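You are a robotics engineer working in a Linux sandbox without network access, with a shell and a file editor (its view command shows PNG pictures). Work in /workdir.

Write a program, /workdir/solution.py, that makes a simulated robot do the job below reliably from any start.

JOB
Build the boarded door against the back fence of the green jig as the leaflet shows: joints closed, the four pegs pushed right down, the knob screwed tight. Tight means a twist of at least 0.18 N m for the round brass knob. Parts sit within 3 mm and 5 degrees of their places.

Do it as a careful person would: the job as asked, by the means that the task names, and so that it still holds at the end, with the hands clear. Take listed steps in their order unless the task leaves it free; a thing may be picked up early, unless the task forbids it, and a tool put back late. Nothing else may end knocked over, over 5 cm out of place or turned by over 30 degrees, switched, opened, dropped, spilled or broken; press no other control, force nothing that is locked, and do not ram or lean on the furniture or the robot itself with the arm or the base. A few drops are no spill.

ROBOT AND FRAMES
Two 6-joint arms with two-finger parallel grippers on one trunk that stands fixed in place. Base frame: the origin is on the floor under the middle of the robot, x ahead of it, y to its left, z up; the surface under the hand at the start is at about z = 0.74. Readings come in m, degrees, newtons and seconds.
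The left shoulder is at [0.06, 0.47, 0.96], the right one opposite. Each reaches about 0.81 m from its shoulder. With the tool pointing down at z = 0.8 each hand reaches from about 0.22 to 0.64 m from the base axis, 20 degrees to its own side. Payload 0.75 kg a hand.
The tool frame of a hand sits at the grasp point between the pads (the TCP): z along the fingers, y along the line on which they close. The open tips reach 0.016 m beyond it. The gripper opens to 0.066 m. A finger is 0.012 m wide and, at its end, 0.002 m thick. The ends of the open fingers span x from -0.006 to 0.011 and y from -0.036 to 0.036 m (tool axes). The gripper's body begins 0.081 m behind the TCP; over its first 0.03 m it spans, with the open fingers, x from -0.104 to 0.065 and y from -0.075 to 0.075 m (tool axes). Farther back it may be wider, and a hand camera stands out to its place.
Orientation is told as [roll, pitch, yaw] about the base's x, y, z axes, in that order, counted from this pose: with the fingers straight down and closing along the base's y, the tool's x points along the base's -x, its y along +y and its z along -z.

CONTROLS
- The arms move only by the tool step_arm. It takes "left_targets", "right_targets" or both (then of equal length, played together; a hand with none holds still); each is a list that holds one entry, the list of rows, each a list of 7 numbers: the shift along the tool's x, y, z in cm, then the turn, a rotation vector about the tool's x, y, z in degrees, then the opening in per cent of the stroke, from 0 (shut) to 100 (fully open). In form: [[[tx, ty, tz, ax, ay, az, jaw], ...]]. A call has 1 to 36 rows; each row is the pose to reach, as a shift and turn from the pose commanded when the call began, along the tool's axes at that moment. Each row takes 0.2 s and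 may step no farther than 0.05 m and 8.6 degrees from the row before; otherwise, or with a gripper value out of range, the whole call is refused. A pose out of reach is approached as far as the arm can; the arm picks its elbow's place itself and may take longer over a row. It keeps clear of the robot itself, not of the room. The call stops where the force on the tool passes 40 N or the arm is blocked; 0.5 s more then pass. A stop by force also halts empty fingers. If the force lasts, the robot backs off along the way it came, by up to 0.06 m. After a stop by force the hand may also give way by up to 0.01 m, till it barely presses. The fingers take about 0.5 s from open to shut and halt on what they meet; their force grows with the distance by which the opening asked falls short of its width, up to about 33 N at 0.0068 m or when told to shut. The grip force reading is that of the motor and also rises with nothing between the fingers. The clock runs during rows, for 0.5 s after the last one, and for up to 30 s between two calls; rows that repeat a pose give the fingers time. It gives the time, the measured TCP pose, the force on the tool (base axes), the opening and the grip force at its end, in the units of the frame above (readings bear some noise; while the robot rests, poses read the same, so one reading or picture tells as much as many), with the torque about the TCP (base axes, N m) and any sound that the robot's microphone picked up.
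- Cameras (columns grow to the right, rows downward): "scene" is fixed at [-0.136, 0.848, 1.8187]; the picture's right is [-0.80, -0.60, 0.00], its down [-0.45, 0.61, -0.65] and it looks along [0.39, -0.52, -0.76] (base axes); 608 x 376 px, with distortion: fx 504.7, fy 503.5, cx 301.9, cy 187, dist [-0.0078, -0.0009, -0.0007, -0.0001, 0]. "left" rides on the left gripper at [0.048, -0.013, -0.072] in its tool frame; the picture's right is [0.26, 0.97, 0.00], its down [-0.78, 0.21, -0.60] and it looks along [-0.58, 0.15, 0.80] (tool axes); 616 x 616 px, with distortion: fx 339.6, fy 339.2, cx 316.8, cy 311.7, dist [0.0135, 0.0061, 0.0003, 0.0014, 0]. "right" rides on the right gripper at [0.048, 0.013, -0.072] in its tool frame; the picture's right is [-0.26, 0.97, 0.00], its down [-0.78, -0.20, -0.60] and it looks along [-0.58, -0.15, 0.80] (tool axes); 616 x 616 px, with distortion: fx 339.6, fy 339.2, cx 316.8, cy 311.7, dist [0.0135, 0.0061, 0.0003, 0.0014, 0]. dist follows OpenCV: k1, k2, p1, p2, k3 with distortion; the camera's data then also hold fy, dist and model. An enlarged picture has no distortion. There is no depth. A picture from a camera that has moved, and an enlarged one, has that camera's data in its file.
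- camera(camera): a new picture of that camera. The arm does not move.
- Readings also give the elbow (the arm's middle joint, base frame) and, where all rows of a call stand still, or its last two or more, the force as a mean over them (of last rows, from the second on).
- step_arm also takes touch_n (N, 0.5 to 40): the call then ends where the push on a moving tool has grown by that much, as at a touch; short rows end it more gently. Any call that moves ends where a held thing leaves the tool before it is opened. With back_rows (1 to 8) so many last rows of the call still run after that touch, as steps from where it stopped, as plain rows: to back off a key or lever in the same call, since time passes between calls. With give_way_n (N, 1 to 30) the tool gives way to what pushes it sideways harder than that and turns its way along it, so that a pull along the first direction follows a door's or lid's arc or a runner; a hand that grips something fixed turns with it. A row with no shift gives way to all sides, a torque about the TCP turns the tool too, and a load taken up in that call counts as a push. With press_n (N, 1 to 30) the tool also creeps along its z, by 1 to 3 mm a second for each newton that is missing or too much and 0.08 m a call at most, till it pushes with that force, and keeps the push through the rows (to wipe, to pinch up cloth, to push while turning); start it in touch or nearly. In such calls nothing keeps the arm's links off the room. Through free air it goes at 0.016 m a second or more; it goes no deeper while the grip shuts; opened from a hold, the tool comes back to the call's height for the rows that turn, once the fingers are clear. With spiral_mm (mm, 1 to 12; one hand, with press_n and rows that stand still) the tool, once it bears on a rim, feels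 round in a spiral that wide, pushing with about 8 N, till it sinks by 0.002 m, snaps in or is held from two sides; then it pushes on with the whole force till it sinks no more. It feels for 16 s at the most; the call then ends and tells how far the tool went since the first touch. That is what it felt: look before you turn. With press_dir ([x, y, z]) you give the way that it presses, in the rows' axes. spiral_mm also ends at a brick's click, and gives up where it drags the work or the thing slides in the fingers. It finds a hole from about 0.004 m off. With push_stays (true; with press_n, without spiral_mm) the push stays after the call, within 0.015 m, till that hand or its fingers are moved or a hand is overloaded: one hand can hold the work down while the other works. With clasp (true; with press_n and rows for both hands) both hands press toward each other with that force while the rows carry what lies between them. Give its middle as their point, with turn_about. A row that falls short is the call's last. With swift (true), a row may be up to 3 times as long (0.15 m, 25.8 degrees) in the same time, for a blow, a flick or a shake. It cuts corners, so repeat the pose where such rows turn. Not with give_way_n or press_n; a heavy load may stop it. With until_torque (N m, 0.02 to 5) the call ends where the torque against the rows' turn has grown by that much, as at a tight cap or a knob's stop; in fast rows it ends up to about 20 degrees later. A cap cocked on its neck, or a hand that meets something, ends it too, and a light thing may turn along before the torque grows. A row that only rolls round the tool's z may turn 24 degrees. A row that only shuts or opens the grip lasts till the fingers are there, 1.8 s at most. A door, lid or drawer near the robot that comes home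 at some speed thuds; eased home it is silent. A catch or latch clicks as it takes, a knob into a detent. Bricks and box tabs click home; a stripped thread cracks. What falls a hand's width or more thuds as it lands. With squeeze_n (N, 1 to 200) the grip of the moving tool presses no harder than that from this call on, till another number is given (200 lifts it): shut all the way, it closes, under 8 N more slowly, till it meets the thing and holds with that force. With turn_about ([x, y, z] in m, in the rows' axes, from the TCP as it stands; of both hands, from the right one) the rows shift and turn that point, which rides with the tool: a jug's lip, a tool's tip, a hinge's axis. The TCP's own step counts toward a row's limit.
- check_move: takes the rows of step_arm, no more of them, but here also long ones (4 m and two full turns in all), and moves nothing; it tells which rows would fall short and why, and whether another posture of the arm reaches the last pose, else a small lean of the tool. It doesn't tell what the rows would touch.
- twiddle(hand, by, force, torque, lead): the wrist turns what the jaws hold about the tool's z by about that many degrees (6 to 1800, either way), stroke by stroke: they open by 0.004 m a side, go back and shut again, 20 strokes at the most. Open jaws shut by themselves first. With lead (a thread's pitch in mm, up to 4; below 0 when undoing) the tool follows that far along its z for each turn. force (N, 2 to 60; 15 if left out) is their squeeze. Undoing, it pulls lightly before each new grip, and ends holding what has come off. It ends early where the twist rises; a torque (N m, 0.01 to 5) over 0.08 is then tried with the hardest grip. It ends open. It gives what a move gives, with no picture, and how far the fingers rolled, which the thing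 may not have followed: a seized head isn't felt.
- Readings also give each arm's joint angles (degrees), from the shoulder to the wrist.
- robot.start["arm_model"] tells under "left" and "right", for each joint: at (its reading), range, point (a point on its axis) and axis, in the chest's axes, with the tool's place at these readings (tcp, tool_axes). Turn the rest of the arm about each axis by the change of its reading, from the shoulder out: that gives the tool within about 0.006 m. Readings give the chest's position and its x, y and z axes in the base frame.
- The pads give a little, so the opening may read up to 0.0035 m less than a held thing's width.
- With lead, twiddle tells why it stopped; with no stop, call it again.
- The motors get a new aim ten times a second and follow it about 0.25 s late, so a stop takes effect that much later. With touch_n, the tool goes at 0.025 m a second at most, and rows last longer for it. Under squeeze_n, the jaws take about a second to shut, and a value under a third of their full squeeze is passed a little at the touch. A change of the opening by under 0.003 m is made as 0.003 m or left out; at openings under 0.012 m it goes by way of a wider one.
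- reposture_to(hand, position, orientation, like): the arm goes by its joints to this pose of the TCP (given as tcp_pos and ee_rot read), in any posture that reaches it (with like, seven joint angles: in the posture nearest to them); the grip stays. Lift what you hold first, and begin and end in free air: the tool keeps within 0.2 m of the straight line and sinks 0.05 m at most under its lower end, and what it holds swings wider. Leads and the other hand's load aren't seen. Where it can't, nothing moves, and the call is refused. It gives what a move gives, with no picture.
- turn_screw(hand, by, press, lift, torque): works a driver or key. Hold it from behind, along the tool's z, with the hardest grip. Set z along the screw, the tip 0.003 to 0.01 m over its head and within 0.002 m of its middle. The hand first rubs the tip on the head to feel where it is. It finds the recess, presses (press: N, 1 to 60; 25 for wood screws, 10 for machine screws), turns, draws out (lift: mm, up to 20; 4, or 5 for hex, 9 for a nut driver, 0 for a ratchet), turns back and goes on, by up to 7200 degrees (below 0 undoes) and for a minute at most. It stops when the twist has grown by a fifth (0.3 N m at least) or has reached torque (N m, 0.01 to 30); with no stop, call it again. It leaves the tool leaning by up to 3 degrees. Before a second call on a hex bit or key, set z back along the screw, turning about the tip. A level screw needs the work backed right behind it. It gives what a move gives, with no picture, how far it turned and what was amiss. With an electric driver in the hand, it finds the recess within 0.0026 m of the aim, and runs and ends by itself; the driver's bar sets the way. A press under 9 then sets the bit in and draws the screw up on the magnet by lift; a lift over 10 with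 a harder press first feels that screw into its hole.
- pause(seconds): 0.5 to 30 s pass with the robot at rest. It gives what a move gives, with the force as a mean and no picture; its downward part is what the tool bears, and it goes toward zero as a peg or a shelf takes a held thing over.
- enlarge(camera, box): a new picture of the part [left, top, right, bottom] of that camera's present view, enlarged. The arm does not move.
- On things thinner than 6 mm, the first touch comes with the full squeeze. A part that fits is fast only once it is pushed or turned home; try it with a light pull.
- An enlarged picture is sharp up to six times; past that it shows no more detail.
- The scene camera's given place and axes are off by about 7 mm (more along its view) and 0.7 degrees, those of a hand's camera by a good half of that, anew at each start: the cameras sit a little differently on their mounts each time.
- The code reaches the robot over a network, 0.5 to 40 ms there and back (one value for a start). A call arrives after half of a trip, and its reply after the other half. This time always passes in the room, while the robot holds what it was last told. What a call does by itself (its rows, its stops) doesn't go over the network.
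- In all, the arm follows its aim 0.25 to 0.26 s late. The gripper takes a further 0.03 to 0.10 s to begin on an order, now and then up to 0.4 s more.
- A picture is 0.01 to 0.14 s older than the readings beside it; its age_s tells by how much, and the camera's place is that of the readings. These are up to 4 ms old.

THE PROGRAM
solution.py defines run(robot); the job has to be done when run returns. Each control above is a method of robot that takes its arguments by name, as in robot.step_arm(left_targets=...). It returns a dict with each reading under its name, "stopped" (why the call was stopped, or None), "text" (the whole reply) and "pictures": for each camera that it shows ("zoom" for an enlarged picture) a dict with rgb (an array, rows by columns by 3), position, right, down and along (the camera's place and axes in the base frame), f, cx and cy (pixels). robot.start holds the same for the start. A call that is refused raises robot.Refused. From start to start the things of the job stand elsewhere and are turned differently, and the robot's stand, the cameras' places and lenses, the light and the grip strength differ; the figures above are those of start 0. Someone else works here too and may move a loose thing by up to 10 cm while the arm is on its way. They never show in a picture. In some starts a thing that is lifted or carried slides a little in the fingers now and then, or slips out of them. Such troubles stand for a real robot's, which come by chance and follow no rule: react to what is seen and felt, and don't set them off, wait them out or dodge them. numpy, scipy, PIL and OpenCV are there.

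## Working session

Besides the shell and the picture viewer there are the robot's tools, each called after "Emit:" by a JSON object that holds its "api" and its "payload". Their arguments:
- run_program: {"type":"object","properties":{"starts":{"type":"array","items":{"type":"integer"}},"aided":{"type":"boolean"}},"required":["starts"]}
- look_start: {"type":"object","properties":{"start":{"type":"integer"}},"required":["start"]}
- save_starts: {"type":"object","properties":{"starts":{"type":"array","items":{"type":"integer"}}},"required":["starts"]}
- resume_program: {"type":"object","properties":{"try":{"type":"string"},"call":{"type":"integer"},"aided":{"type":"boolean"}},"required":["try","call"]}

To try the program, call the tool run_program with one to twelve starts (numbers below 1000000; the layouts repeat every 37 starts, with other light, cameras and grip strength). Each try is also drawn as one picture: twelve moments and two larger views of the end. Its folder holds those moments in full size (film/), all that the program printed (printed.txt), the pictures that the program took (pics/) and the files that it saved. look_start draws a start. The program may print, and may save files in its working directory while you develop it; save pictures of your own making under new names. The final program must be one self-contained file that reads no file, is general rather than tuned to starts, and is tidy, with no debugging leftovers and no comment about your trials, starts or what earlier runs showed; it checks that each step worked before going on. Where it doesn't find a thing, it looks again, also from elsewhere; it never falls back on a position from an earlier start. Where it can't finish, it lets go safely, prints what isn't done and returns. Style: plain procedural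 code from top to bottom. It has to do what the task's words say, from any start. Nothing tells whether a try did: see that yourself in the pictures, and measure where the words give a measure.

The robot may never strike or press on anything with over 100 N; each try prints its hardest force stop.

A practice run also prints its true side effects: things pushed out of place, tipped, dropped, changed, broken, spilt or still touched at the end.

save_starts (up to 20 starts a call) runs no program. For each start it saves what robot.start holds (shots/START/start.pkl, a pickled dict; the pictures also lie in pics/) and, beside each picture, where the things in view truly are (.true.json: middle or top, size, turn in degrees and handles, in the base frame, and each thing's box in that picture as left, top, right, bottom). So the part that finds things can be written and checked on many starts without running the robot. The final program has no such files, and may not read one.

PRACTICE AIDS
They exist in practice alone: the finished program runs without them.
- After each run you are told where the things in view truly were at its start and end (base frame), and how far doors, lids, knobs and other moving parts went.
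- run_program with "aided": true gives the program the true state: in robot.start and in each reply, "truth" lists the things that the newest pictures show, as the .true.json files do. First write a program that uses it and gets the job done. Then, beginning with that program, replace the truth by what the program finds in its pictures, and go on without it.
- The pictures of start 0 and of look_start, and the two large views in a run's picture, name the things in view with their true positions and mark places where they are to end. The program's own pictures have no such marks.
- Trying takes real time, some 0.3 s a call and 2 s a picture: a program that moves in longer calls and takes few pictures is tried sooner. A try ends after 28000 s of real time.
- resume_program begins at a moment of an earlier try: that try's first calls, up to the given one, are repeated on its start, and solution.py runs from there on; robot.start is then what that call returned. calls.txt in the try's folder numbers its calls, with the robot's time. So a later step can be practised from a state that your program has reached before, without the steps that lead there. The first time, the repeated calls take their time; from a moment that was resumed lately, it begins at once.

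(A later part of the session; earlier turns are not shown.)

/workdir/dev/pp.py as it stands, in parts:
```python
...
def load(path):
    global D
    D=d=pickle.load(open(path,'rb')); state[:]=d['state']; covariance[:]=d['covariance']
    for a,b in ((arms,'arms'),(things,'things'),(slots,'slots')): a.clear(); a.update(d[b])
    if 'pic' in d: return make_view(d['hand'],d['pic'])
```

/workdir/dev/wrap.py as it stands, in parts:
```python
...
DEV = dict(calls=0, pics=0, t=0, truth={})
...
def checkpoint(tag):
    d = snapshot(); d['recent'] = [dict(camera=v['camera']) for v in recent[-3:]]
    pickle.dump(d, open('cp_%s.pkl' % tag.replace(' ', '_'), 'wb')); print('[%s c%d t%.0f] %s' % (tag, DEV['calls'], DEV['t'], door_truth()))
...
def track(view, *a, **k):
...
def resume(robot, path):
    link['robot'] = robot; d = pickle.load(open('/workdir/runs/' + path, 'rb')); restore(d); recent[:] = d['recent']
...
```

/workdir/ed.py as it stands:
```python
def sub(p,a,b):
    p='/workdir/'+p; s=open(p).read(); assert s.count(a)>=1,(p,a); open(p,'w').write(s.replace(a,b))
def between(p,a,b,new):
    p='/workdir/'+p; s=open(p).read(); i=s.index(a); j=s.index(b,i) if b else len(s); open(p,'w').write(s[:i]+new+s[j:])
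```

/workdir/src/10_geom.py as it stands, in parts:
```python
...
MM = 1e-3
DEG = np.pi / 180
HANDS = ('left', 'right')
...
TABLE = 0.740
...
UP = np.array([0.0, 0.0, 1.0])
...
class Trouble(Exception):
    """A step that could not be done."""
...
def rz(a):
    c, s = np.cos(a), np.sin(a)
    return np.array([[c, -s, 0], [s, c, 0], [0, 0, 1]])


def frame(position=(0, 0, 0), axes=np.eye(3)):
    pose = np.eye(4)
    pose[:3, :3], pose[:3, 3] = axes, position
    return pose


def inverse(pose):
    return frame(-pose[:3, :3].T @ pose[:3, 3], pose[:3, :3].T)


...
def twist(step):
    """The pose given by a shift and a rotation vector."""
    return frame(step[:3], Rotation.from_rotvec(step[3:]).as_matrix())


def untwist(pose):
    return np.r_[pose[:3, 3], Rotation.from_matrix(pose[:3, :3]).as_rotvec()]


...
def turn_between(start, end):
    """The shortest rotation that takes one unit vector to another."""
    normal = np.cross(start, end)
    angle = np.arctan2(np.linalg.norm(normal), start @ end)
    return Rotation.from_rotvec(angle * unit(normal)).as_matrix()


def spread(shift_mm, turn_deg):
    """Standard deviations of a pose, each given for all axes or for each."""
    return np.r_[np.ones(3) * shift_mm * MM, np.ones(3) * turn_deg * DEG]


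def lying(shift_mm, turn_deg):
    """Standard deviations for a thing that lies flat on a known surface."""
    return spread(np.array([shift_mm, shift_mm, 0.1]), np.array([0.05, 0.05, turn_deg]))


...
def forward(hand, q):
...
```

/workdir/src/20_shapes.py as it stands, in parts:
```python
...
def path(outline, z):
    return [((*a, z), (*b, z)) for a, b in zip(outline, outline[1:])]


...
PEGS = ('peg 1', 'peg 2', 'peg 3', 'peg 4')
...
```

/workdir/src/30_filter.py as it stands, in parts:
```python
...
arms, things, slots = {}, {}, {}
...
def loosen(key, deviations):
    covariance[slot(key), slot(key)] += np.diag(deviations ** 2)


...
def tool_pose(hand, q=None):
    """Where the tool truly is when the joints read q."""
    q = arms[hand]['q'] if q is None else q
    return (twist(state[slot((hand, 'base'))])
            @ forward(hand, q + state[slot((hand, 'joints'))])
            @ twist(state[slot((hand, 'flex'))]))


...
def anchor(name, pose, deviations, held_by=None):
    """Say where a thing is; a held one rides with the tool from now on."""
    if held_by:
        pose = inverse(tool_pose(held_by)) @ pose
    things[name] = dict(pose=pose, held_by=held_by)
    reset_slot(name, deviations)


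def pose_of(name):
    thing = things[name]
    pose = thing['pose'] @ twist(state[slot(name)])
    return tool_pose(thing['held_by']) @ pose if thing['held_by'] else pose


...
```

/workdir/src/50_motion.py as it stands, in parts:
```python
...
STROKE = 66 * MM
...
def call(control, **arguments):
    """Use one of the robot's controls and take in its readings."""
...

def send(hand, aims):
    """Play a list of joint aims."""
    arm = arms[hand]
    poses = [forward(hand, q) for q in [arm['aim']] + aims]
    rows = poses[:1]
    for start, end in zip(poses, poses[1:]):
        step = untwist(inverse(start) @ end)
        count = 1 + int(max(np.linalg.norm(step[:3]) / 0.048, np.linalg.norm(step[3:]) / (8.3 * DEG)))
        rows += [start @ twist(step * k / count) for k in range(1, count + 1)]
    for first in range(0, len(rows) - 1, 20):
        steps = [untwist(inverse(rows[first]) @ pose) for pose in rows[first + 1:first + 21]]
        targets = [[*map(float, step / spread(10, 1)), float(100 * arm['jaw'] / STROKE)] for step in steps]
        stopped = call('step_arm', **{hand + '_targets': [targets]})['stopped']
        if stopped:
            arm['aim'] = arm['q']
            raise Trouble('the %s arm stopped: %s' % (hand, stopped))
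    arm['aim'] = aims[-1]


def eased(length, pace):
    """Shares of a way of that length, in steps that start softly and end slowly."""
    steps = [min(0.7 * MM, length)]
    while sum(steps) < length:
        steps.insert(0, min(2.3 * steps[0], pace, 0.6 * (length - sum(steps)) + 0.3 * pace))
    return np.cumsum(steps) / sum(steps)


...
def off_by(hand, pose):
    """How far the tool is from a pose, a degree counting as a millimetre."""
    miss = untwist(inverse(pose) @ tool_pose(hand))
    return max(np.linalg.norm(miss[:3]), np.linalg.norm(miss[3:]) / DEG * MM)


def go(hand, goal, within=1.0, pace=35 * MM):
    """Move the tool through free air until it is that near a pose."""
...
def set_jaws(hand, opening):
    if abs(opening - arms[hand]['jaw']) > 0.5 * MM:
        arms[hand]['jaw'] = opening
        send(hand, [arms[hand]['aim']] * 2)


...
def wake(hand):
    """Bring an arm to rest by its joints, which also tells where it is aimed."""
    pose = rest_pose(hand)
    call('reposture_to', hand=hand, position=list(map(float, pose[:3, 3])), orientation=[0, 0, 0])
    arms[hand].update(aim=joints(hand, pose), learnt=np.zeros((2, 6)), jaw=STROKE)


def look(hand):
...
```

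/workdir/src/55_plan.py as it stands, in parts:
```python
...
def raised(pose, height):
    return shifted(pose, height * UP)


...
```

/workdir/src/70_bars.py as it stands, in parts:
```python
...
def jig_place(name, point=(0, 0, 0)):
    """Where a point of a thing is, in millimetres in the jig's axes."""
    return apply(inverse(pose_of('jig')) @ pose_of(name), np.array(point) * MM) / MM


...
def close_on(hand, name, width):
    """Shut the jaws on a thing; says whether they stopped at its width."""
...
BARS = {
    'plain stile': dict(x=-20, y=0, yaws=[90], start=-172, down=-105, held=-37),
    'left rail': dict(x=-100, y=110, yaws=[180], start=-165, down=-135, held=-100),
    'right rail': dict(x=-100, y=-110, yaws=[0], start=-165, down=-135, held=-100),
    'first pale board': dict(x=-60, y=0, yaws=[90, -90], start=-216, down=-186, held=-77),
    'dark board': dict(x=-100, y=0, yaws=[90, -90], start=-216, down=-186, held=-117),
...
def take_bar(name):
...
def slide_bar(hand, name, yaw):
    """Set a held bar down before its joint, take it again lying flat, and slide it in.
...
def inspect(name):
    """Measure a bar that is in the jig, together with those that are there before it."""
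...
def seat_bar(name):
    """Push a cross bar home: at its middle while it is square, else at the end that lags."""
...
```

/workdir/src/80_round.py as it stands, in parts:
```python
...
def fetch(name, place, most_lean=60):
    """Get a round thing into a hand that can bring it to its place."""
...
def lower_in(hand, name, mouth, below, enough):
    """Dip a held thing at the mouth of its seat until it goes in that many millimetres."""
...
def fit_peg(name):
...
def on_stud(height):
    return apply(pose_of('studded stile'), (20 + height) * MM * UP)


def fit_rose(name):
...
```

View /tmp/s.png

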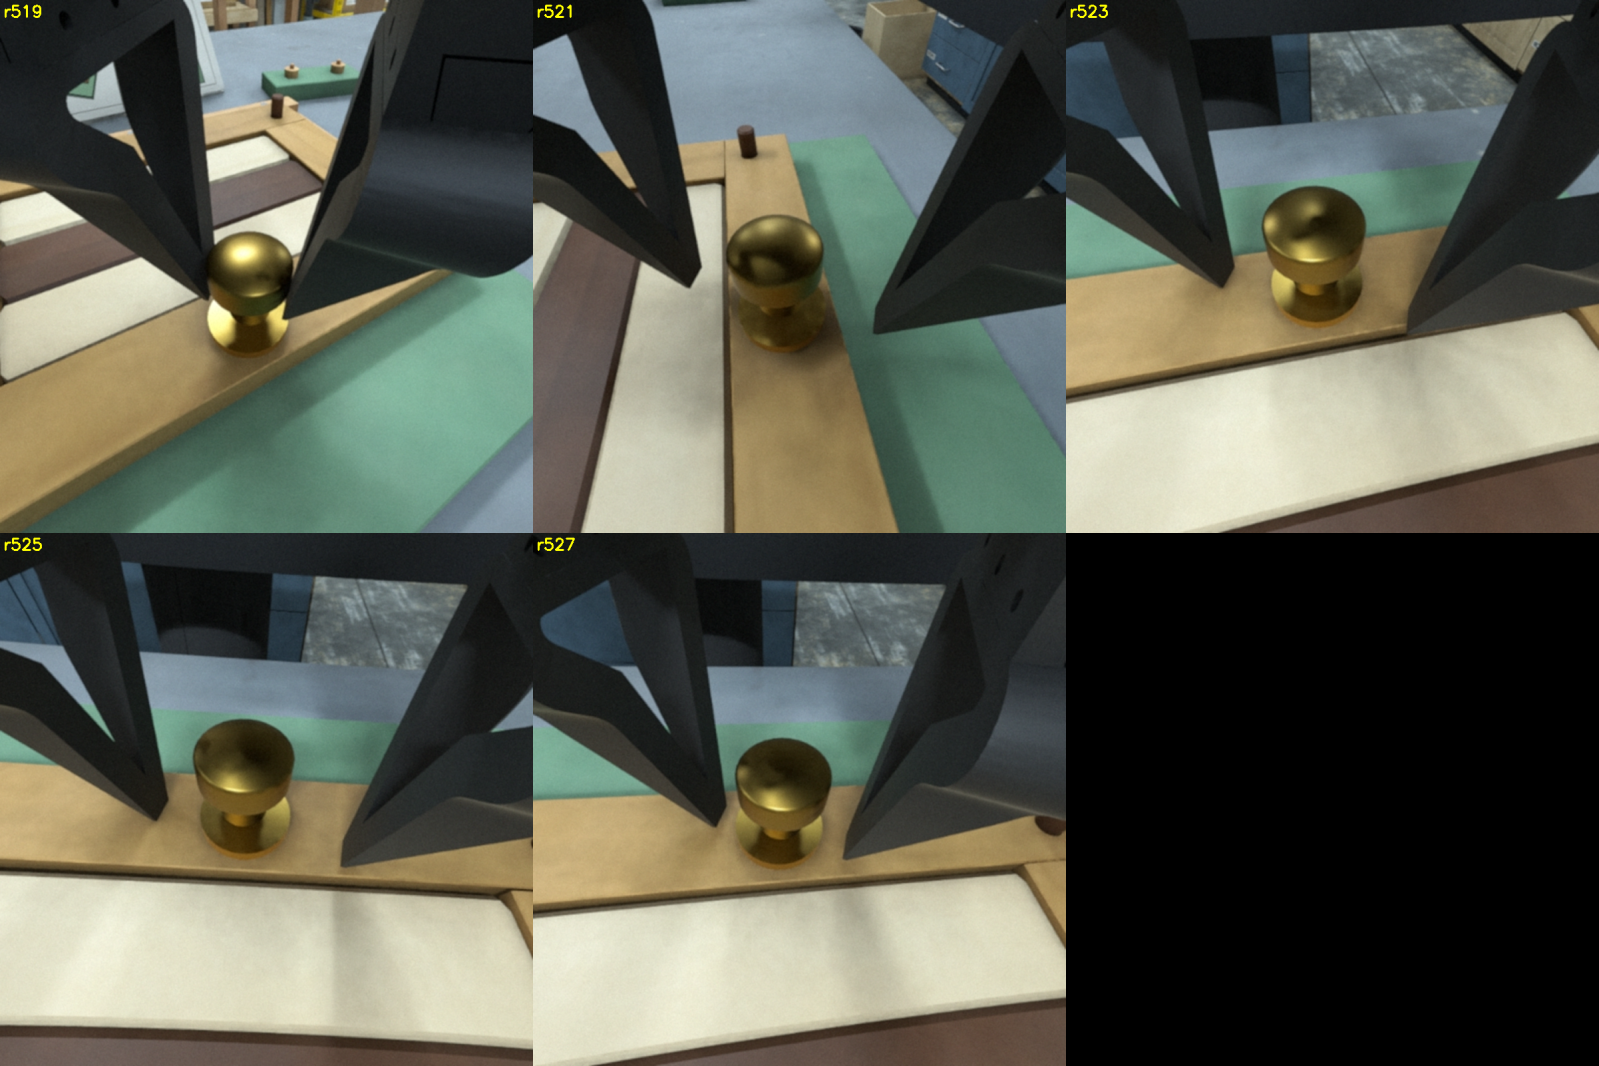

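```bash
cd /workdir; python3 - <<'E'
import pickle
s=pickle.load(open('shots/0/start.pkl','rb'))
for j in s['arm_model']['left']['joints'] if 'joints' in s['arm_model']['left'] else s['arm_model']['left'].items(): print(j)
E
python3 - <<'E'
import sys; sys.path.insert(0,'/workdir')
from ed import *
between('src/50_motion.py','def send(hand, aims):','def eased','''def play(hand, steps):
    """Play rows of shifts and turns from the present aim."""
    arm = arms[hand]
    targets = [[*map(float, step / spread(10, 1)), float(100 * arm['jaw'] / STROKE)] for step in steps]
    stopped = call('step_arm', squeeze_n=arm['squeeze'], **{hand + '_targets': [targets]})['stopped']
    if stopped:
        arm['aim'] = arm['q']
        raise Trouble('the %s arm stopped: %s' % (hand, stopped))


def send(hand, aims):
    """Play a list of joint aims."""
    poses = [forward(hand, q) for q in [arms[hand]['aim']] + aims]
    rows = poses[:1]
    for start, end in zip(poses, poses[1:]):
        step = untwist(inverse(start) @ end)
        count = 1 + int(max(np.linalg.norm(step[:3]) / 0.048, np.linalg.norm(step[3:]) / (8.3 * DEG)))
        rows += [start @ twist(step * k / count) for k in range(1, count + 1)]
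    for first in range(0, len(rows) - 1, 20):
        play(hand, [untwist(inverse(rows[first]) @ pose) for pose in rows[first + 1:first + 21]])
    arms[hand]['aim'] = aims[-1]


def roll_to(hand, angle, pace=22 * DEG):
    """Turn the wrist's last joint alone."""
    arm = arms[hand]
    turn = angle - arm['aim'][5]
    count = 1 + int(abs(turn) / pace)
    play(hand, [np.r_[np.zeros(5), turn * k / count] for k in range(1, count + 1)])
    arm['aim'] = np.r_[arm['aim'][:5], angle]


''')
sub('src/50_motion.py',"learnt=np.zeros((2, 6)), jaw=STROKE)","learnt=np.zeros((2, 6)), jaw=STROKE, squeeze=200)")
E
cat > dev/x3.py <<'E'
def knob_truth():
    return [(t['centre'], t['yaw'], t['tilt']) for t in DEV['seen'] if t['name'] == 'round brass knob']
def stroke_log(hand, first, last, parts, pace=22 * DEG):
    for a in np.linspace(first, last, parts + 1)[1:]:
        roll_to(hand, a * DEG, pace); arm = arms[hand]
        print('     q5 %.0f lag %.2f M %s F %s o %.1f grip %.1f' % (a, (arm['aim'][5] - arm['q'][5]) / DEG, np.array2string(arm['moment'], precision=2), arm['force'], arm['opening'] / MM, DEV['reply'][hand + '_grasp_force']))
def regrip(hand, squeeze, q5):
    name = 'knob'
    if things[name]['held_by']:
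        z = pose_of(name)[2, 3]; things.pop(name); set_jaws(hand, 44 * MM)
        anchor(name, frame(np.r_[on_stud(0)[:2], z]), spread(np.array([1, 1, 1]), 0.2))
    roll_to(hand, q5 * DEG)
    view = look(hand)
    for n in BARS: loosen(n, lying(1.5, 0.3))
    loosen('rose', lying(1.5, 0)); loosen(name, lying(1.5, 0))
    seen = track(view, ['jig', 'studded stile', 'knob'], 0.5)
    print('  seen', seen, 'knob', (pose_of(name)[:3, 3] - on_stud(5)) / MM, 'stile', jig_place('studded stile'), knob_truth())
    goal = frame(pose_of(name)[:3, 3] + 28 * MM * UP, turn_between(tool_pose(hand)[:3, 2], -UP) @ tool_pose(hand)[:3, :3])
    a = (tool_pose(hand)[:3, 3] - goal[:3, 3]) / MM
    if off_by(hand, goal) > 1 * MM: go(hand, goal, 1 * MM, 4 * MM)
    print('  tool', a, '->', (tool_pose(hand)[:3, 3] - goal[:3, 3]) / MM)
    arms[hand]['squeeze'] = squeeze
    print('  closed', close_on(hand, name, 28 * MM), 'squeeze', squeeze)
def run(robot):
    resume(robot, '019_start0/cp_last_pale_board.pkl')
    for h in HANDS: arms[h]['squeeze'] = 200
    name = 'studded stile'
    anchor(name, frame([.412, -.11, TABLE], rz(-9 * DEG)), lying(1.5, 1))
    anchor('knob', frame([.665, -.183, .766]), lying(1.5, 0)); anchor('rose', frame([.677, -.125, .766]), lying(1.5, 0))
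    hand, yaw = take_bar(name)
    if not slide_bar(hand, name, yaw): inspect(name)
    seat_bar(name); checkpoint(name)
    for name in PEGS[2:]:
        fit_peg(name); checkpoint(name)
    fit_rose('rose'); checkpoint('rose')
    name = 'knob'
    hand = fetch(name, frame(on_stud(12)), 5); checkpoint('knob held')
    lower_in(hand, name, lambda: on_stud(15), ['studded stile', 'rose'], 2.5); checkpoint('knob dipped')
    stroke_log(hand, arms[hand]['aim'][5] / DEG, 160, 2)
    for i in range(9):
        regrip(hand, 8, -160); stroke_log(hand, -160, 160, 3)
    for s in (8, 12, 16, 22, 200):
        regrip(hand, s, -160); stroke_log(hand, -160, -100, 4, 6 * DEG)
    regrip(hand, 8, -160); set_jaws(hand, 50 * MM); go(hand, raised(tool_pose(hand), .05))
E
./mk x3
```

```text
('at', [52.33, 19.58, 0.0, 65.79, 0.07, 95.89, 52.15])
('range', [[-175.0, 175.0], [-104.0, 70.0], [0.0, 0.0], [2.0, 178.0], [-175.0, 175.0], [-105.0, 126.0], [-175.0, 175.0]])
('point', [[0.06, 0.47, -0.048], [0.06, 0.47, 0.0], [0.06, 0.47, 0.0], [0.1557, 0.346, 0.2627], [0.2776, 0.1882, 0.2788], [0.3385, 0.1093, 0.2869], [0.337, 0.111, 0.1822]])
('axis', [[0.0, 0.0, -1.0], [0.7916, 0.6111, 0.0], [0.0, 0.0, 0.0], [0.7916, 0.6111, 0.0], [-0.6091, 0.789, -0.0807], [0.7916, 0.611, -0.0012], [0.0143, -0.0167, 0.9998]])
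('slides', [False, False, False, False, False, False, False])
('tcp', [0.3357, 0.1126, 0.0872])
('tool_axes', [[-0.9999, 0.0023, 0.0136], [0.0025, 0.9999, 0.0166], [-0.0135, 0.0167, -0.9998]])
```

Emit:
{"api": "resume_program", "payload": {"try": "019_start0", "call": 263, "aided": true}}

```text
start 0: the program ran to its end; ended at 970 s after 316 calls; force stops 0; side effects: none; picture: runs/023_start0/film.png
truly, at the start (base frame, m): plain stile middle [0.47, 0.273, 0.75], turned 2.0 degrees; studded stile middle [0.416, -0.109, 0.758], turned 3.0 degrees; door rail middle [0.427, 0.367, 0.75], turned -85.0 degrees; door rail middle [0.439, -0.198, 0.75], turned -76.0 degrees; pale door board middle [0.45, 0.437, 0.748], turned -2.0 degrees; dark door board middle [0.456, 0.523, 0.748], turned 10.0 degrees; pale door board middle [0.461, -0.344, 0.748], turned 129.0 degrees; walnut peg middle [0.635, 0.482, 0.764], turned -92.0 degrees; walnut peg middle [0.634, 0.448, 0.764], turned -92.0 degrees; walnut peg middle [0.633, 0.414, 0.764], turned -92.0 degrees; walnut peg middle [0.632, 0.38, 0.764], turned -92.0 degrees; brass knob rose middle [0.677, -0.125, 0.768], turned -101.0 degrees; round brass knob middle [0.665, -0.183, 0.781], turned -101.0 degrees; knob block middle [0.671, -0.154, 0.755], turned -101.0 degrees
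truly, at the end (base frame, m): plain stile middle [0.575, 0.074, 0.762], turned -90.0 degrees; studded stile middle [0.403, 0.077, 0.769], turned -93.0 degrees; door rail middle [0.49, 0.185, 0.762], turned -91.0 degrees; pale door board middle [0.535, 0.075, 0.76], turned 90.0 degrees; dark door board middle [0.495, 0.075, 0.76], turned 90.0 degrees; pale door board middle [0.455, 0.076, 0.76], turned -90.0 degrees; walnut peg middle [0.635, 0.482, 0.764], turned -92.0 degrees; walnut peg middle [0.634, 0.448, 0.764], turned -92.0 degrees; walnut peg middle [0.414, 0.187, 0.77], turned -81.0 degrees; brass knob rose middle [0.403, 0.077, 0.774], turned -25.0 degrees; round brass knob middle [0.403, 0.077, 0.792], turned -10.0 degrees; short lattice strip middle [0.465, -0.614, 0.758], turned 0.0 degrees; short lattice strip middle [0.465, -0.648, 0.758], turned 0.0 degrees; strip rack middle [0.465, -0.665, 0.747], turned -90.0 degrees; long lattice strip middle [0.465, -0.682, 0.758], turned 0.0 degrees; knob block middle [0.671, -0.155, 0.755], turned -101.0 degrees
 -0.6] o 27.3 grip 5.4
     q5 -130 lag 0.63 M [0.01 0.06 0.17] F [ 5.8 -5.9 -0.3] o 27.3 grip 5.7
     q5 -115 lag 0.39 M [ 0.01 -0.05  0.1 ] F [ 4.2 -4.4  0.8] o 27.3 grip 5.9
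     q5 -100 lag 0.12 M [ 0.03 -0.07  0.04] F [ 5.1 -5.7  0.7] o 27.3 grip 5.9
  seen ['jig', 'studded stile', 'knob'] knob [-0.5  0.7 -0.4] stile [-190.6    2.4    0.4] [([0.404, 0.077, 0.792], -3.0, 0)]
  tool [2.5 1.7 1.9] -> [-0.2 -0.  -0.3]
  closed True squeeze 12
     q5 -145 lag 0.49 M [-0.06 -0.05  0.16] F [-0.5  1.9  1.5] o 27.3 grip 10.2
     q5 -130 lag 0.37 M [ 0.   -0.09  0.12] F [-0.5  0.6  0.9] o 27.0 grip 10.0
     q5 -115 lag 0.19 M [ 0.05 -0.04  0.09] F [-0.8  0.6  1.9] o 27.0 grip 10.4
     q5 -100 lag 0.32 M [ 0.   -0.07  0.12] F [-1.7  2.2  2.3] o 27.0 grip 9.9
  seen ['jig', 'studded stile', 'knob'] knob [-0.4  0.8 -0.4] stile [-190.6    2.3    0.4] [([0.404, 0.077, 0.792], -3.0, 0)]
  tool [-2.4 -2.9 -0.5] -> [ 0.7 -0.3 -0.2]
  closed True squeeze 16
     q5 -145 lag 0.67 M [ 0.02 -0.01  0.22] F [-2.3  5.3  0.1] o 27.0 grip 16.2
     q5 -130 lag 0.54 M [ 0.03 -0.01  0.19] F [-1.1  1.2  0.9] o 27.0 grip 16.4
     q5 -115 lag 0.56 M [0.14 0.   0.2 ] F [-1.   3.1  1.7] o 27.0 grip 15.9
     q5 -100 lag 0.90 M [-0.05  0.05  0.29] F [-1.2  3.2  0.1] o 27.0 grip 16.1
  seen ['jig', 'studded stile', 'knob'] knob [-0.4  0.6 -0.4] stile [-191.1    3.     0.4] [([0.404, 0.077, 0.792], -4.0, 0)]
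  tool [ 1.1 -1.7 -0.8] -> [0.1 0.6 0.3]
  closed True squeeze 22
     q5 -145 lag 0.42 M [ 0.01 -0.08  0.31] F [ 4.2 -2.6 -0.5] o 27.0 grip 19.2
     q5 -130 lag 0.64 M [ 0.05 -0.13  0.22] F [ 2.9 -2.4 -1.2] o 26.7 grip 19.2
     q5 -115 lag 0.50 M [-0.02 -0.1   0.2 ] F [ 1.5 -2.  -0.3] o 26.7 grip 19.2
     q5 -100 lag 0.50 M [ 0.11 -0.03  0.19] F [ 2.6 -2.6 -0.7] o 26.7 grip 19.0
  seen ['jig', 'studded stile', 'knob'] knob [-0.4  0.8 -0.2] stile [-192.3    2.7    0.4] [([0.403, 0.077, 0.792], -5.0, 0)]
  tool [-0.3  1.3  1.4] -> [0.5 0.1 0. ]
  closed True squeeze 200
     q5 -145 lag 0.85 M [-0.03 -0.05  0.45] F [-1.9  4.2  0.2] o 26.7 grip 33.2
     q5 -130 lag 0.63 M [-0.01 -0.06  0.37] F [-1.8  4.6  0.1] o 26.7 grip 32.8
     q5 -115 lag 0.99 M [ 0.04 -0.08  0.45] F [-2.8  3.8  0.4] o 26.7 grip 33.3
     q5 -100 lag 1.24 M [ 0.02 -0.07  0.48] F [-2.2  4.   1.2] o 26.7 grip 32.9
  seen ['jig', 'studded stile', 'knob'] knob [-0.3  0.9 -0.3] stile [-192.1    2.4    0.4] [([0.403, 0.077, 0.792], -10.0, 0)]
  tool [-0.1 -1.2 -0.5] -> [-0.4 -0.7 -0.4]
  closed True squeeze 8
```

```bash
cd /workdir; cat runs/023_start0/printed.txt | cut -c1-170 | sed -n '18,200p'
```

```text
     dip [0.1 0.3 2.7] -> [ 0.7 -0.3 -5.5] [ 0.7 -1.4  2.6]
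     down [ 1.  -0.5 -0.5] [-4.1  0.7  1.7]
   rise peg 4 [ 0.5 -0.2 -0.2]
[peg 4 c352 t619] ps+-19 ss+-179 dr+-99 dr--99
   plan rose [(np.float64(4.2), 'right', -40), (np.float64(8.6), 'right', -40), (np.float64(10.3), 'right', 40), (np.float64(10.3), 'right', 40)]
   cruise [np.float64(16.5), np.float64(16.7), np.float64(16.9), np.float64(17.3), np.float64(17.5), np.float64(3.0), np.float64(3.2)]
   over rose [  1.  -23.8  18.5] 1.5
   over rose [0.1 0.2 7. ] 0.4
     dip [ 0.6 -0.5  3. ] -> [-0.4 -0.2 -5.8] [-3.3 -3.6  2.4]
     down [0.2 1.5 7.5] [-4.2 -4.5  4.5]
   rise rose [-0.2  0.   0.4]
[rose c381 t676] ps+-19 ss+-180 dr+-99 dr--99
   plan knob [(np.float64(inf), 'left', 0), (np.float64(4.1), 'right', -40), (np.float64(4.1), 'right', 40), (np.float64(4.5), 'right', 40)]
   cruise [np.float64(15.5), np.float64(15.7), np.float64(16.0), np.float64(16.3), np.float64(16.6), 2.0, 2.3]
   cruise [np.float64(15.7), np.float64(15.8), np.float64(16.1), np.float64(16.4), 1.1, np.float64(2.0), 2.3]
   over knob [  2.4 -17.6  12.5] 0.8
   over knob [0.4 0.1 7.2] 0.3
   plan knob [(np.float64(0.3), 'left', 4)]
[knob held c422 t752] ps+-19 ss+-179 dr+-99 dr--99
   over knob [ 13.2 -11.2  17.4] 0.5
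   over knob [ 1.2 -0.2  7.2] 0.1
     dip [-0.   0.7  3.3] -> [-0.1 -0.3 -4.1] [0.7 0.  5.3]
[knob dipped c430 t762] ps+-19 ss+-179 dr+-99 dr--99
     q5 77 lag 0.30 M [0.19 0.38 0.11] F [-0.5 -1.1  6.3] o 26.4 grip 33.4
     q5 160 lag 0.91 M [-0.38  0.16  0.08] F [-2.3  3.3  4.9] o 26.4 grip 32.6
  seen ['jig', 'studded stile', 'knob'] knob [-0.3  0.8  4.9] stile [-180.2    1.4    0.3] [([0.415, 0.076, 0.797], -147.0, 0)]
  tool [-0.8  0.3 -2.4] -> [-0.1 -0.4  0.8]
  closed True squeeze 8
     q5 -53 lag 0.20 M [ 0.04 -0.02  0.03] F [-2.9  2.7  0.2] o 27.0 grip 8.4
     q5 53 lag 0.69 M [-0.03  0.08  0.07] F [-2.3  2.8 -0.3] o 27.0 grip 8.6
     q5 160 lag 0.53 M [ 0.05 -0.01  0.07] F [-1.1  0.8  0.1] o 27.0 grip 8.7
  seen ['jig', 'studded stile', 'knob'] knob [-0.5  1.1  3.8] stile [-179.8    0.3    0.3] [([0.415, 0.075, 0.797], -106.0, 0)]
  tool [ 0.8 -0.5  0.2] -> [ 0.4 -0.4  0.4]
  closed True squeeze 8
     q5 -53 lag 0.67 M [-0.01  0.1   0.1 ] F [ 1.8 -3.6  0.3] o 27.0 grip 9.4
     q5 53 lag 0.91 M [0.05 0.11 0.09] F [ 2.2 -2.8 -0.2] o 27.0 grip 9.0
     q5 160 lag 0.48 M [0.07 0.04 0.04] F [-0.2 -0.5 -0.1] o 27.0 grip 9.1
  seen ['jig', 'studded stile', 'knob'] knob [-0.4  0.6  3.2] stile [-180.4    1.9    0.3] [([0.415, 0.076, 0.796], -66.0, 0)]
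  tool [ 1.7 -0.9  1.1] -> [-0.   0.5 -0.4]
  closed True squeeze 8
     q5 -53 lag 0.70 M [0.13 0.01 0.09] F [ 1.9 -2.3 -0.6] o 27.0 grip 9.4
     q5 53 lag 0.65 M [-0.05 -0.14  0.04] F [ 1.8 -2.8  0.3] o 27.0 grip 8.9
     q5 160 lag 0.36 M [0.15 0.01 0.13] F [ 1.9 -3.   0. ] o 27.0 grip 8.8
  seen ['jig', 'studded stile', 'knob'] knob [-0.4  0.6  2.3] stile [-182.9    1.5    0.3] [([0.412, 0.076, 0.795], -24.0, 0)]
  tool [ 0.4 -0.  -0.4] -> [ 0.4 -0.  -0.4]
  closed True squeeze 8
     q5 -53 lag 0.57 M [-0.02 -0.1   0.04] F [-1.1  1.6 -0.6] o 27.0 grip 9.0
     q5 53 lag 0.91 M [-0.09  0.05  0.06] F [-2.6  1.7  0.3] o 27.0 grip 8.6
     q5 160 lag 0.37 M [-0.08  0.05  0.06] F [ 0.1 -2.3 -0.4] o 27.0 grip 8.9
  seen ['jig', 'studded stile', 'knob'] knob [-0.4  0.8  1.3] stile [-183.3    0.9    0.2] [([0.412, 0.075, 0.794], 16.0, 0)]
  tool [0.2 0.4 0.4] -> [0.2 0.4 0.4]
  closed True squeeze 8
     q5 -53 lag 0.70 M [-0.12 -0.07  0.08] F [-1.2  0.5 -0.3] o 27.0 grip 8.5
     q5 53 lag 0.69 M [-0.1  -0.1   0.04] F [-4.2  3.2 -0.2] o 27.0 grip 8.1
     q5 160 lag 0.81 M [-0.03  0.02  0.06] F [-1.5 -0.5  0.5] o 27.0 grip 8.4
  seen ['jig', 'studded stile', 'knob'] knob [-0.4  1.1  0.4] stile [-183.4    1.1    0.2] [([0.412, 0.076, 0.793], 57.0, 0)]
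  tool [-0.1  0.4  0.6] -> [-0.1  0.4  0.6]
  closed True squeeze 8
     q5 -53 lag 0.77 M [ 0.   -0.11  0.03] F [-0.8  0.7 -0.4] o 27.0 grip 8.8
     q5 53 lag 0.72 M [0.04 0.07 0.07] F [-2.   1.2  0. ] o 27.0 grip 9.3
     q5 160 lag 0.67 M [-0.01 -0.1   0.04] F [-1.7  3.   0.7] o 27.0 grip 8.4
  seen ['jig', 'studded stile', 'knob'] knob [-0.4  0.8 -0.3] stile [-184.1    1.8    0.3] [([0.411, 0.076, 0.792], 98.0, 0)]
  tool [ 0.7 -0.   1.9] -> [-0.6 -0.2  0.2]
  closed True squeeze 8
     q5 -53 lag 0.18 M [-0.02  0.06  0.08] F [ 3.  -2.6 -0.7] o 27.3 grip 6.2
     q5 53 lag 0.65 M [-0.05  0.01  0.14] F [ 0.8 -2.4  0.6] o 27.5 grip 7.2
     q5 160 lag 0.84 M [0.05 0.04 0.15] F [ 1.4 -1.6  0.7] o 27.3 grip 7.1
  seen ['jig', 'studded stile', 'knob'] knob [-0.3  0.6 -0.5] stile [-186.5    1.4    0.3] [([0.409, 0.076, 0.792], 4.0, 0)]
  tool [-0.2 -0.9  2.4] -> [-0.9  0.5 -0.4]
  closed True squeeze 8
     q5 -53 lag 0.85 M [-0.09 -0.01  0.17] F [-0.4  0.5  0.3] o 27.3 grip 9.2
     q5 53 lag 0.93 M [0.09 0.03 0.1 ] F [ 3.3 -5.2 -1. ] o 27.3 grip 8.8
     q5 160 lag 1.00 M [0.01 0.01 0.14] F [ 2.  -1.5 -0.4] o 27.5 grip 5.0
  seen ['jig', 'studded stile', 'knob'] knob [-0.4  1.2 -0.6] stile [-186.8    1.9    0.3] [([0.408, 0.077, 0.792], -1.0, 0)]
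  tool [ 1.1 -1.5  3.2] -> [ 0.3 -0.8  0.4]
  closed True squeeze 8
     q5 -53 lag 0.39 M [-0.06 -0.12  0.07] F [-1.2  2.1  0.6] o 27.3 grip 6.8
     q5 53 lag 0.71 M [0.03 0.   0.15] F [-1.7  1.8  2.4] o 27.3 grip 6.4
     q5 160 lag 0.31 M [0.04 0.04 0.12] F [ 1.2 -0.2  1.2] o 25.5 grip 5.8
  seen ['jig', 'studded stile', 'knob'] knob [-0.5  0.8 -0.3] stile [-190.1    2.6    0.3] [([0.405, 0.077, 0.792], -3.0, 0)]
  tool [ 0.2 -0.8 -3.8] -> [ 0.8 -0.1  0.3]
  closed True squeeze 8
     q5 -145 lag 0.77 M [-0.02  0.06  0.15] F [ 3.5 -5.5 -0.6] o 27.3 grip 5.4
     q5 -130 lag 0.63 M [0.01 0.06 0.17] F [ 5.8 -5.9 -0.3] o 27.3 grip 5.7
     q5 -115 lag 0.39 M [ 0.01 -0.05  0.1 ] F [ 4.2 -4.4  0.8] o 27.3 grip 5.9
     q5 -100 lag 0.12 M [ 0.03 -0.07  0.04] F [ 5.1 -5.7  0.7] o 27.3 grip 5.9
  seen ['jig', 'studded stile', 'knob'] knob [-0.5  0.7 -0.4] stile [-190.6    2.4    0.4] [([0.404, 0.077, 0.792], -3.0, 0)]
  tool [2.5 1.7 1.9] -> [-0.2 -0.  -0.3]
  closed True squeeze 12
     q5 -145 lag 0.49 M [-0.06 -0.05  0.16] F [-0.5  1.9  1.5] o 27.3 grip 10.2
     q5 -130 lag 0.37 M [ 0.   -0.09  0.12] F [-0.5  0.6  0.9] o 27.0 grip 10.0
     q5 -115 lag 0.19 M [ 0.05 -0.04  0.09] F [-0.8  0.6  1.9] o 27.0 grip 10.4
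     q5 -100 lag 0.32 M [ 0.   -0.07  0.12] F [-1.7  2.2  2.3] o 27.0 grip 9.9
  seen ['jig', 'studded stile', 'knob'] knob [-0.4  0.8 -0.4] stile [-190.6    2.3    0.4] [([0.404, 0.077, 0.792], -3.0, 0)]
  tool [-2.4 -2.9 -0.5] -> [ 0.7 -0.3 -0.2]
  closed True squeeze 16
     q5 -145 lag 0.67 M [ 0.02 -0.01  0.22] F [-2.3  5.3  0.1] o 27.0 grip 16.2
     q5 -130 lag 0.54 M [ 0.03 -0.01  0.19] F [-1.1  1.2  0.9] o 27.0 grip 16.4
     q5 -115 lag 0.56 M [0.14 0.   0.2 ] F [-1.   3.1  1.7] o 27.0 grip 15.9
     q5 -100 lag 0.90 M [-0.05  0.05  0.29] F [-1.2  3.2  0.1] o 27.0 grip 16.1
  seen ['jig', 'studded stile', 'knob'] knob [-0.4  0.6 -0.4] stile [-191.1    3.     0.4] [([0.404, 0.077, 0.792], -4.0, 0)]
  tool [ 1.1 -1.7 -0.8] -> [0.1 0.6 0.3]
  closed True squeeze 22
     q5 -145 lag 0.42 M [ 0.01 -0.08  0.31] F [ 4.2 -2.6 -0.5] o 27.0 grip 19.2
     q5 -130 lag 0.64 M [ 0.05 -0.13  0.22] F [ 2.9 -2.4 -1.2] o 26.7 grip 19.2
     q5 -115 lag 0.50 M [-0.02 -0.1   0.2 ] F [ 1.5 -2.  -0.3] o 26.7 grip 19.2
     q5 -100 lag 0.50 M [ 0.11 -0.03  0.19] F [ 2.6 -2.6 -0.7] o 26.7 grip 19.0
  seen ['jig', 'studded stile', 'knob'] knob [-0.4  0.8 -0.2] stile [-192.3    2.7    0.4] [([0.403, 0.077, 0.792], -5.0, 0)]
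  tool [-0.3  1.3  1.4] -> [0.5 0.1 0. ]
  closed True squeeze 200
     q5 -145 lag 0.85 M [-0.03 -0.05  0.45] F [-1.9  4.2  0.2] o 26.7 grip 33.2
     q5 -130 lag 0.63 M [-0.01 -0.06  0.37] F [-1.8  4.6  0.1] o 26.7 grip 32.8
     q5 -115 lag 0.99 M [ 0.04 -0.08  0.45] F [-2.8  3.8  0.4] o 26.7 grip 33.3
     q5 -100 lag 1.24 M [ 0.02 -0.07  0.48] F [-2.2  4.   1.2] o 26.7 grip 32.9
  seen ['jig', 'studded stile', 'knob'] knob [-0.3  0.9 -0.3] stile [-192.1    2.4    0.4] [([0.403, 0.077, 0.792], -10.0, 0)]
  tool [-0.1 -1.2 -0.5] -> [-0.4 -0.7 -0.4]
  closed True squeeze 8
```

View /workdir/runs/023_start0/film.png

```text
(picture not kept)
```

```bash
cd /workdir; cat dev/lib.py dev/t7.py dev/pp.py; ls runs | tr '\n' ' '; ls runs/006_start1; python3 -c "
import json
for t in json.load(open('shots/15/pics/000_scene.true.json')) if True else []: print(t)
" | cut -c1-250
```

```text
import glob,pickle,sys,time,os
for _f in sorted(glob.glob('/workdir/src/*.py')): exec(compile(open(_f).read(),_f,'exec'))
np.set_printoptions(precision=2,suppress=True,linewidth=170)
def overlay(view,names=None,scale=1.5,mask=True):
    im=cv2.resize(view['rgb'].clip(0,255).astype(np.uint8),None,fx=scale,fy=scale,interpolation=cv2.INTER_CUBIC)
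    for n in names or things:
        C=inverse(camera_pose(view['hand'],view['q']))@pose_of(n)
        _,px,_,_=visible_edges(view,SHAPES[n],C,scene_in(view,things))
        for u,v in (px+.5)*scale-.5: cv2.circle(im,(int(u*16),int(v*16)),10,(255,0,255),-1,cv2.LINE_AA,4)
    if mask:
        cs,_=cv2.findContours(cv2.resize(view['clear'],None,fx=scale,fy=scale).astype(np.uint8),cv2.RETR_LIST,cv2.CHAIN_APPROX_NONE); cv2.drawContours(im,cs,-1,(0,255,255),1)
    return im[::-1,::-1]
def sheet(ims,cols,out,size=None):
    ims=[cv2.resize(np.ascontiguousarray(i),(size,size*i.shape[0]//i.shape[1]),interpolation=cv2.INTER_AREA) if size else i for i in ims]
    ims+= [np.zeros_like(ims[0])]*(-len(ims)%cols)
    cv2.imwrite(out,np.vstack([np.hstack(ims[i:i+cols]) for i in range(0,len(ims),cols)])[...,::-1])
def reset():
    state[:]=0; covariance[:]=0; arms.clear(); things.clear(); slots.clear()
def truth_poses(truth):
    out={}; pegs=list(PEGS)
    for t in truth:
        c=np.array(t['centre']); y=t['yaw']*DEG; n=t['name']; p=np.r_[c[:2],t['foot_top_z'][0]]
        if n=='plain stile': out[n]=frame(p,rz(y+np.pi))
        elif n=='studded stile': out[n]=frame(p,rz(y))
        elif n=='door rail': out['left rail' if 'left rail' not in out and (c[1]>0.05) else 'right rail']=frame(p,rz(y-np.pi/2))
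        elif n=='dark door board': out['dark board']=frame(p,rz(y))
        elif n=='pale door board': out['first pale board' if c[1]>0.05 else 'last pale board']=frame(p,rz(y))
        elif n in('peg block','knob block'): out[n]=frame(p,rz(y))
        elif n=='walnut peg' and t['tilt']==0: out[pegs.pop(0)]=frame(p)
        elif n=='brass knob rose' and 'rose' in SHAPES: out['rose']=frame(p)
        elif n=='round brass knob' and 'knob' in SHAPES: out['knob']=frame(p)
    return out
def all_truth(d):
    T={}
    for e in d['log']:
        for t in e['r'].get('truth',[]): T[(t['name'],tuple(t['centre']))]=t
    return list(T.values())
def load_view(e):
    h=e['h']; arms[h]['q']=joints(h,read_pose(e['r'],h)); arms[h]['opening']=e['r'][h+'_opening']; let_flex(h)
    return make_view(h,e['pic'])
class Plot:
    def __init__(s,x0,x1,y0,y1,dx,dy,W=800,H=600):
        s.r=(x0,x1,y0,y1); s.W,s.H=W,H; s.im=np.full((H,W,3),255,np.uint8)
        for x in np.arange(np.ceil(x0/dx)*dx,x1,dx): u,_=s.p(x,y0); cv2.line(s.im,(u,0),(u,H),(220,220,220)); cv2.putText(s.im,'%g'%round(x,3),(u,H-4),0,.4,(0,0,0))
        for y in np.arange(np.ceil(y0/dy)*dy,y1,dy): _,v=s.p(x0,y); cv2.line(s.im,(0,v),(W,v),(220,220,220)); cv2.putText(s.im,'%g'%round(y,3),(2,v),0,.4,(0,0,0))
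    def p(s,x,y): x0,x1,y0,y1=s.r; return int((x-x0)/(x1-x0)*s.W),int((y1-y)/(y1-y0)*s.H)
    def dot(s,x,y,c=(0,0,0),r=2): cv2.circle(s.im,s.p(x,y),r,c,-1)

def ab(n): return ''.join(w[0] for w in n.split())
_measure=measure
def measure(view,names):
    f=_measure(view,names); MEAS.append(' '.join(f"{ab(n)}:{x:.2f}" for n,x in zip(names,f['found']))+f" /{f['surprise']:.0f}"); return f
MEAS=[]
exec(open('/workdir/dev/lib.py').read())
_bp=best_place
def best_place(*a):
    r=_bp(*a); BP.append(r[0]); return r
BP=[]
for k in map(int,sys.argv[1:]):
    reset(); d=pickle.load(open(f'runs/006_start{k}/log.pkl','rb')); s=pickle.load(open(f'shots/{k}/start.pkl','rb'))
    for h in HANDS: start_arm(h,s)
    TR=all_truth(d); TP=truth_poses(TR); V=[]; t=time.time(); MEAS.clear()
    for i in (2,4,3,5,1,6,0,9,11,10,12,8,13,7):
        v=load_view(d['log'][i]); fit_fingers(v)
        if i==2: spot_jig(v)
        else: track(v,['jig'],.55)
        V.append(v)
    print(k,' '.join(m[2:] for m in MEAS),pose_of('jig')[:2,3]*1e3,'%.0fs'%(time.time()-t)); out=[]
    for n in ('plain stile','studded stile','left rail','right rail','dark board','first pale board','last pale board','peg block','knob block'):
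        ok=spot(V,n)
        if not ok: out.append(f'{ab(n)} MISSING {BP[-1]:.2f}'); continue
        T=pose_of(n); m=min((m for m in TP if SHAPES[m]['size'][0]==SHAPES[n]['size'][0]),key=lambda m:np.linalg.norm(TP[m][:2,3]-T[:2,3]))
        out.append('%s %.2f(%.0f,%.0f)'%(ab(n),BP[-1],np.linalg.norm(TP[m][:3,3]-T[:3,3])/MM,wrap(2*(heading(T)-heading(TP[m])))/2/DEG))
    print('  ',' '.join(out),'%.0fs'%(time.time()-t)); out=[]
    for n in PEGS:
        if not spot_peg(V,n): out.append('MISSING'); continue
        T=pose_of(n); c=apply(T,[0,0,.018]); m=min((x for x in TR if x['name']=='walnut peg'),key=lambda x:np.linalg.norm(c-x['centre']))
        out.append('(%.0f,%.0f) e%.0f tilt %.0f/%d'%(*c[:2]*1e3,np.linalg.norm(c-m['centre'])/MM,np.arccos(min(1,T[2,2]))/DEG,m['tilt']))
    print('  ',' '.join(out),'%.0fs'%(time.time()-t))
exec(open('/workdir/dev/lib.py').read())
def load(path):
    global D
    D=d=pickle.load(open(path,'rb')); state[:]=d['state']; covariance[:]=d['covariance']
    for a,b in ((arms,'arms'),(things,'things'),(slots,'slots')): a.clear(); a.update(d[b])
    if 'pic' in d: return make_view(d['hand'],d['pic'])
002_start0 003_start0 004_start0 005_start0 006_start1 006_start10 006_start11 006_start13 006_start16 006_start18 006_start19 006_start2 006_start3 006_start5 006_start6 006_start7 007_start1 008_start0 009_start0 010_start0 011_start0 012_start0 013_start0 014_start0 015_start0 016_start0 017_start0 018_start0 019_start0 020_start0 021_start0 022_start0 023_start0 calls.txt
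film
film.png
log.pkl
pics
printed.txt
solution.py
time_s
things
```

```bash
cd /workdir; python3 - <<'E'
import json,glob
for k in range(20):
    T={}
    for f in glob.glob(f'shots/{k}/pics/*.true.json'):
        for t in json.load(open(f))['things']: T[(t['name'],tuple(t.get('centre',t.get('middle',[0]))))]=t
    print(k,' '.join('%s(%d,%d,%d%s)'%(''.join(w[0] for w in t['name'].split()),t['centre'][0]*1e3,t['centre'][1]*1e3,t['yaw'],',t%d'%t['tilt'] if t['tilt'] else '') for t in sorted(T.values(),key=lambda t:t['name'])))
E
```

```text
0 bkr(677,-125,-101) ddb(456,523,10) dr(427,367,-85) dr(439,-198,-76) kb(671,-154,-101) pdb(450,437,-2) pdb(461,-344,129) ps(470,273,2) rbk(665,-183,-101) ss(416,-109,3) wp(635,482,-92) wp(634,448,-92) wp(633,414,-92) wp(632,380,-92)
1 bkr(605,-355,-96) ddb(455,435,-174) dr(497,258,-89) dr(451,-338,81) kb(601,-385,-96) pdb(424,324,-5) pdb(440,-469,144) ps(508,181,3) rbk(598,-414,-96) ss(459,-225,177) wp(583,326,3) wp(669,325,-73) wp(679,292,-73) wp(688,260,-73)
2 bkr(602,-350,-101) ddb(372,395,-167) dr(400,260,-90) dr(379,-325,75) kb(597,-379,-101) pdb(372,319,1) pdb(389,-454,-29) ps(457,196,2) rbk(591,-409,-101) ss(418,-220,1) wp(567,374,-86) wp(570,340,-86) wp(572,306,-86) wp(575,272,-86)
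3 bkr(559,-200,-84) ddb(341,582,-13) dr(396,400,-88) dr(350,-180,83) kb(562,-230,-84) pdb(358,467,-1) pdb(331,-275,-166) ps(383,321,-9) rbk(565,-260,-84) ss(468,-70,-178) wp(551,506,-75) wp(560,473,-75) wp(676,294,1) wp(612,338,-26)
4 bkr(667,-210,-120) ddb(336,538,-15) dr(390,349,-91) dr(403,-209,90) kb(652,-236,-120) pdb(358,428,5) pdb(349,-274,-179) ps(378,261,5) rbk(637,-262,-120) ss(396,-121,11) wp(574,477,-72) wp(526,338,103)
5 bkr(543,-201,-80) ddb(515,602,3) dr(332,396,90) dr(397,-171,-104) kb(548,-231,-80) l(711,54,-92) pdb(368,486,-5) pdb(469,-360,-19) pb(538,471,-94) ps(368,321,-172) rbk(553,-261,-80) ss(407,-65,-174) wp(542,521,-94) wp(540,488,-94) wp(731,343,-115) wp(573,315,-101)
6 bkr(583,-406,-96) ddb(409,396,-18) dr(371,214,-94) dr(405,-356,96) kb(580,-436,-96) l(738,-140,-94) pdb(338,298,-6) pdb(337,-514,92) pb(566,279,-81) ps(450,137,0) rbk(577,-466,-96) ss(462,-283,-176) wp(558,329,-81) wp(563,295,-81) wp(569,262,-81) wp(574,228,-81)
7 bkr(585,-221,-82) ddb(397,532,179) dr(469,366,-95) dr(378,-344,-125) kb(589,-251,-82) pdb(417,453,6) pdb(518,-315,-89) ps(558,276,4) rbk(593,-281,-82) ss(455,-130,175) wp(661,495,-136) wp(727,353,10)
8 bkr(606,-304,-119) ddb(329,497,6) dr(328,289,-95) dr(430,-264,96) kb(591,-330,-119) pdb(414,379,5) pdb(402,-386,-157) ps(454,221,180) rbk(577,-356,-119) ss(420,-168,-172) wp(582,443,-100) wp(576,410,-100) wp(570,377,-100) wp(612,297,142)
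9 bkr(695,-268,-108) ddb(430,411,2) dr(450,260,-90) dr(438,-310,88) kb(686,-296,-108) pdb(419,334,-172) pdb(442,-447,107) ps(422,193,-2) rbk(677,-325,-108) ss(488,-220,-178) wp(528,140,113)
10 bkr(652,-286,-80) ddb(497,480,178) dr(500,310,-90) dr(482,-193,-116) kb(658,-315,-80) pdb(475,395,14) pdb(438,-330,9) ps(494,233,-8) rbk(663,-345,-80) ss(553,-426,-174) wp(712,360,-108) wp(634,382,-87) wp(636,348,-87) wp(684,295,125)
11 bkr(530,-225,-71) ddb(294,539,-12) dr(350,360,-90) dr(389,-197,95) kb(540,-254,-71) l(714,41,-84) pdb(349,433,4) pdb(308,-323,3) ps(333,287,-173) rbk(550,-282,-71) ss(413,-101,-179) wp(515,506,-89) wp(515,472,-89) wp(588,336,-126) wp(570,278,-127)
12 bkr(686,-248,-105) ddb(368,412,6) dr(431,268,-94) dr(477,-360,85) pdb(421,333,1) pdb(431,-477,35) ps(455,178,3) rbk(671,-306,-105) ss(466,-239,177) wp(693,301,-179) wp(629,318,-92) wp(661,156,-24)
13 bkr(522,-376,-85) ddb(349,422,-163) dr(336,262,-88) dr(372,-277,88) kb(524,-406,-85) l(722,-89,-94) pdb(400,333,0) pdb(392,-435,137) pb(611,311,-65) ps(570,187,5) rbk(527,-436,-85) ss(423,-211,178) wp(483,271,-129) wp(603,326,-65) wp(618,296,-65) wp(632,265,-65)
14 bkr(704,-319,-108) ddb(428,433,2) dr(436,269,-90) dr(387,-305,82) pdb(419,344,3) pdb(362,-457,136) ps(438,179,-11) rbk(685,-376,-108) ss(480,-218,178) wp(695,362,-128) wp(633,228,-75)
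15 bkr(640,-278,-91) ddb(438,469,-7) dr(439,313,-90) dr(420,-287,93) kb(640,-308,-91) pdb(400,383,6) pdb(446,-453,136) ps(452,235,-4) rbk(639,-338,-91) ss(480,-183,174) wp(563,419,17,t42) wp(666,344,78)
16 bkr(730,-263,-102) ddb(481,474,11) dr(513,316,-86) dr(402,-356,-31) kb(724,-292,-102) pdb(438,382,1) pdb(592,-393,-99) ps(560,211,-2) rbk(718,-322,-102) ss(578,-173,-180) wp(644,442,-73) wp(654,409,-73) wp(664,376,-73) wp(702,350,166)
17 bkr(626,-308,-94) ddb(429,440,-155) dr(388,253,-81) dr(396,-331,96) kb(624,-338,-94) pdb(441,336,1) pdb(441,-430,16) pb(581,312,-94) ps(539,152,-2) rbk(622,-368,-94) ss(507,-233,-177) wp(585,363,-94) wp(582,329,-94) wp(579,295,-94) wp(655,269,17)
18 bkr(603,-277,-68) ddb(425,443,6) dr(359,166,72) dr(382,-297,81) kb(614,-305,-68) pdb(445,314,168) pdb(419,-458,118) ps(748,340,109) rbk(626,-332,-68) ss(420,-220,-1) wp(563,433,-39) wp(607,292,136,t37) wp(487,227,26)
19 bkr(540,-349,-67) ddb(513,437,-179) dr(360,262,-90) dr(376,-307,90) kb(551,-377,-67) l(711,-50,-84) pdb(384,334,1) pdb(387,-447,111) ps(442,171,8) rbk(563,-404,-67) ss(420,-234,176) wp(621,319,176) wp(577,335,123) wp(693,221,-59)
```

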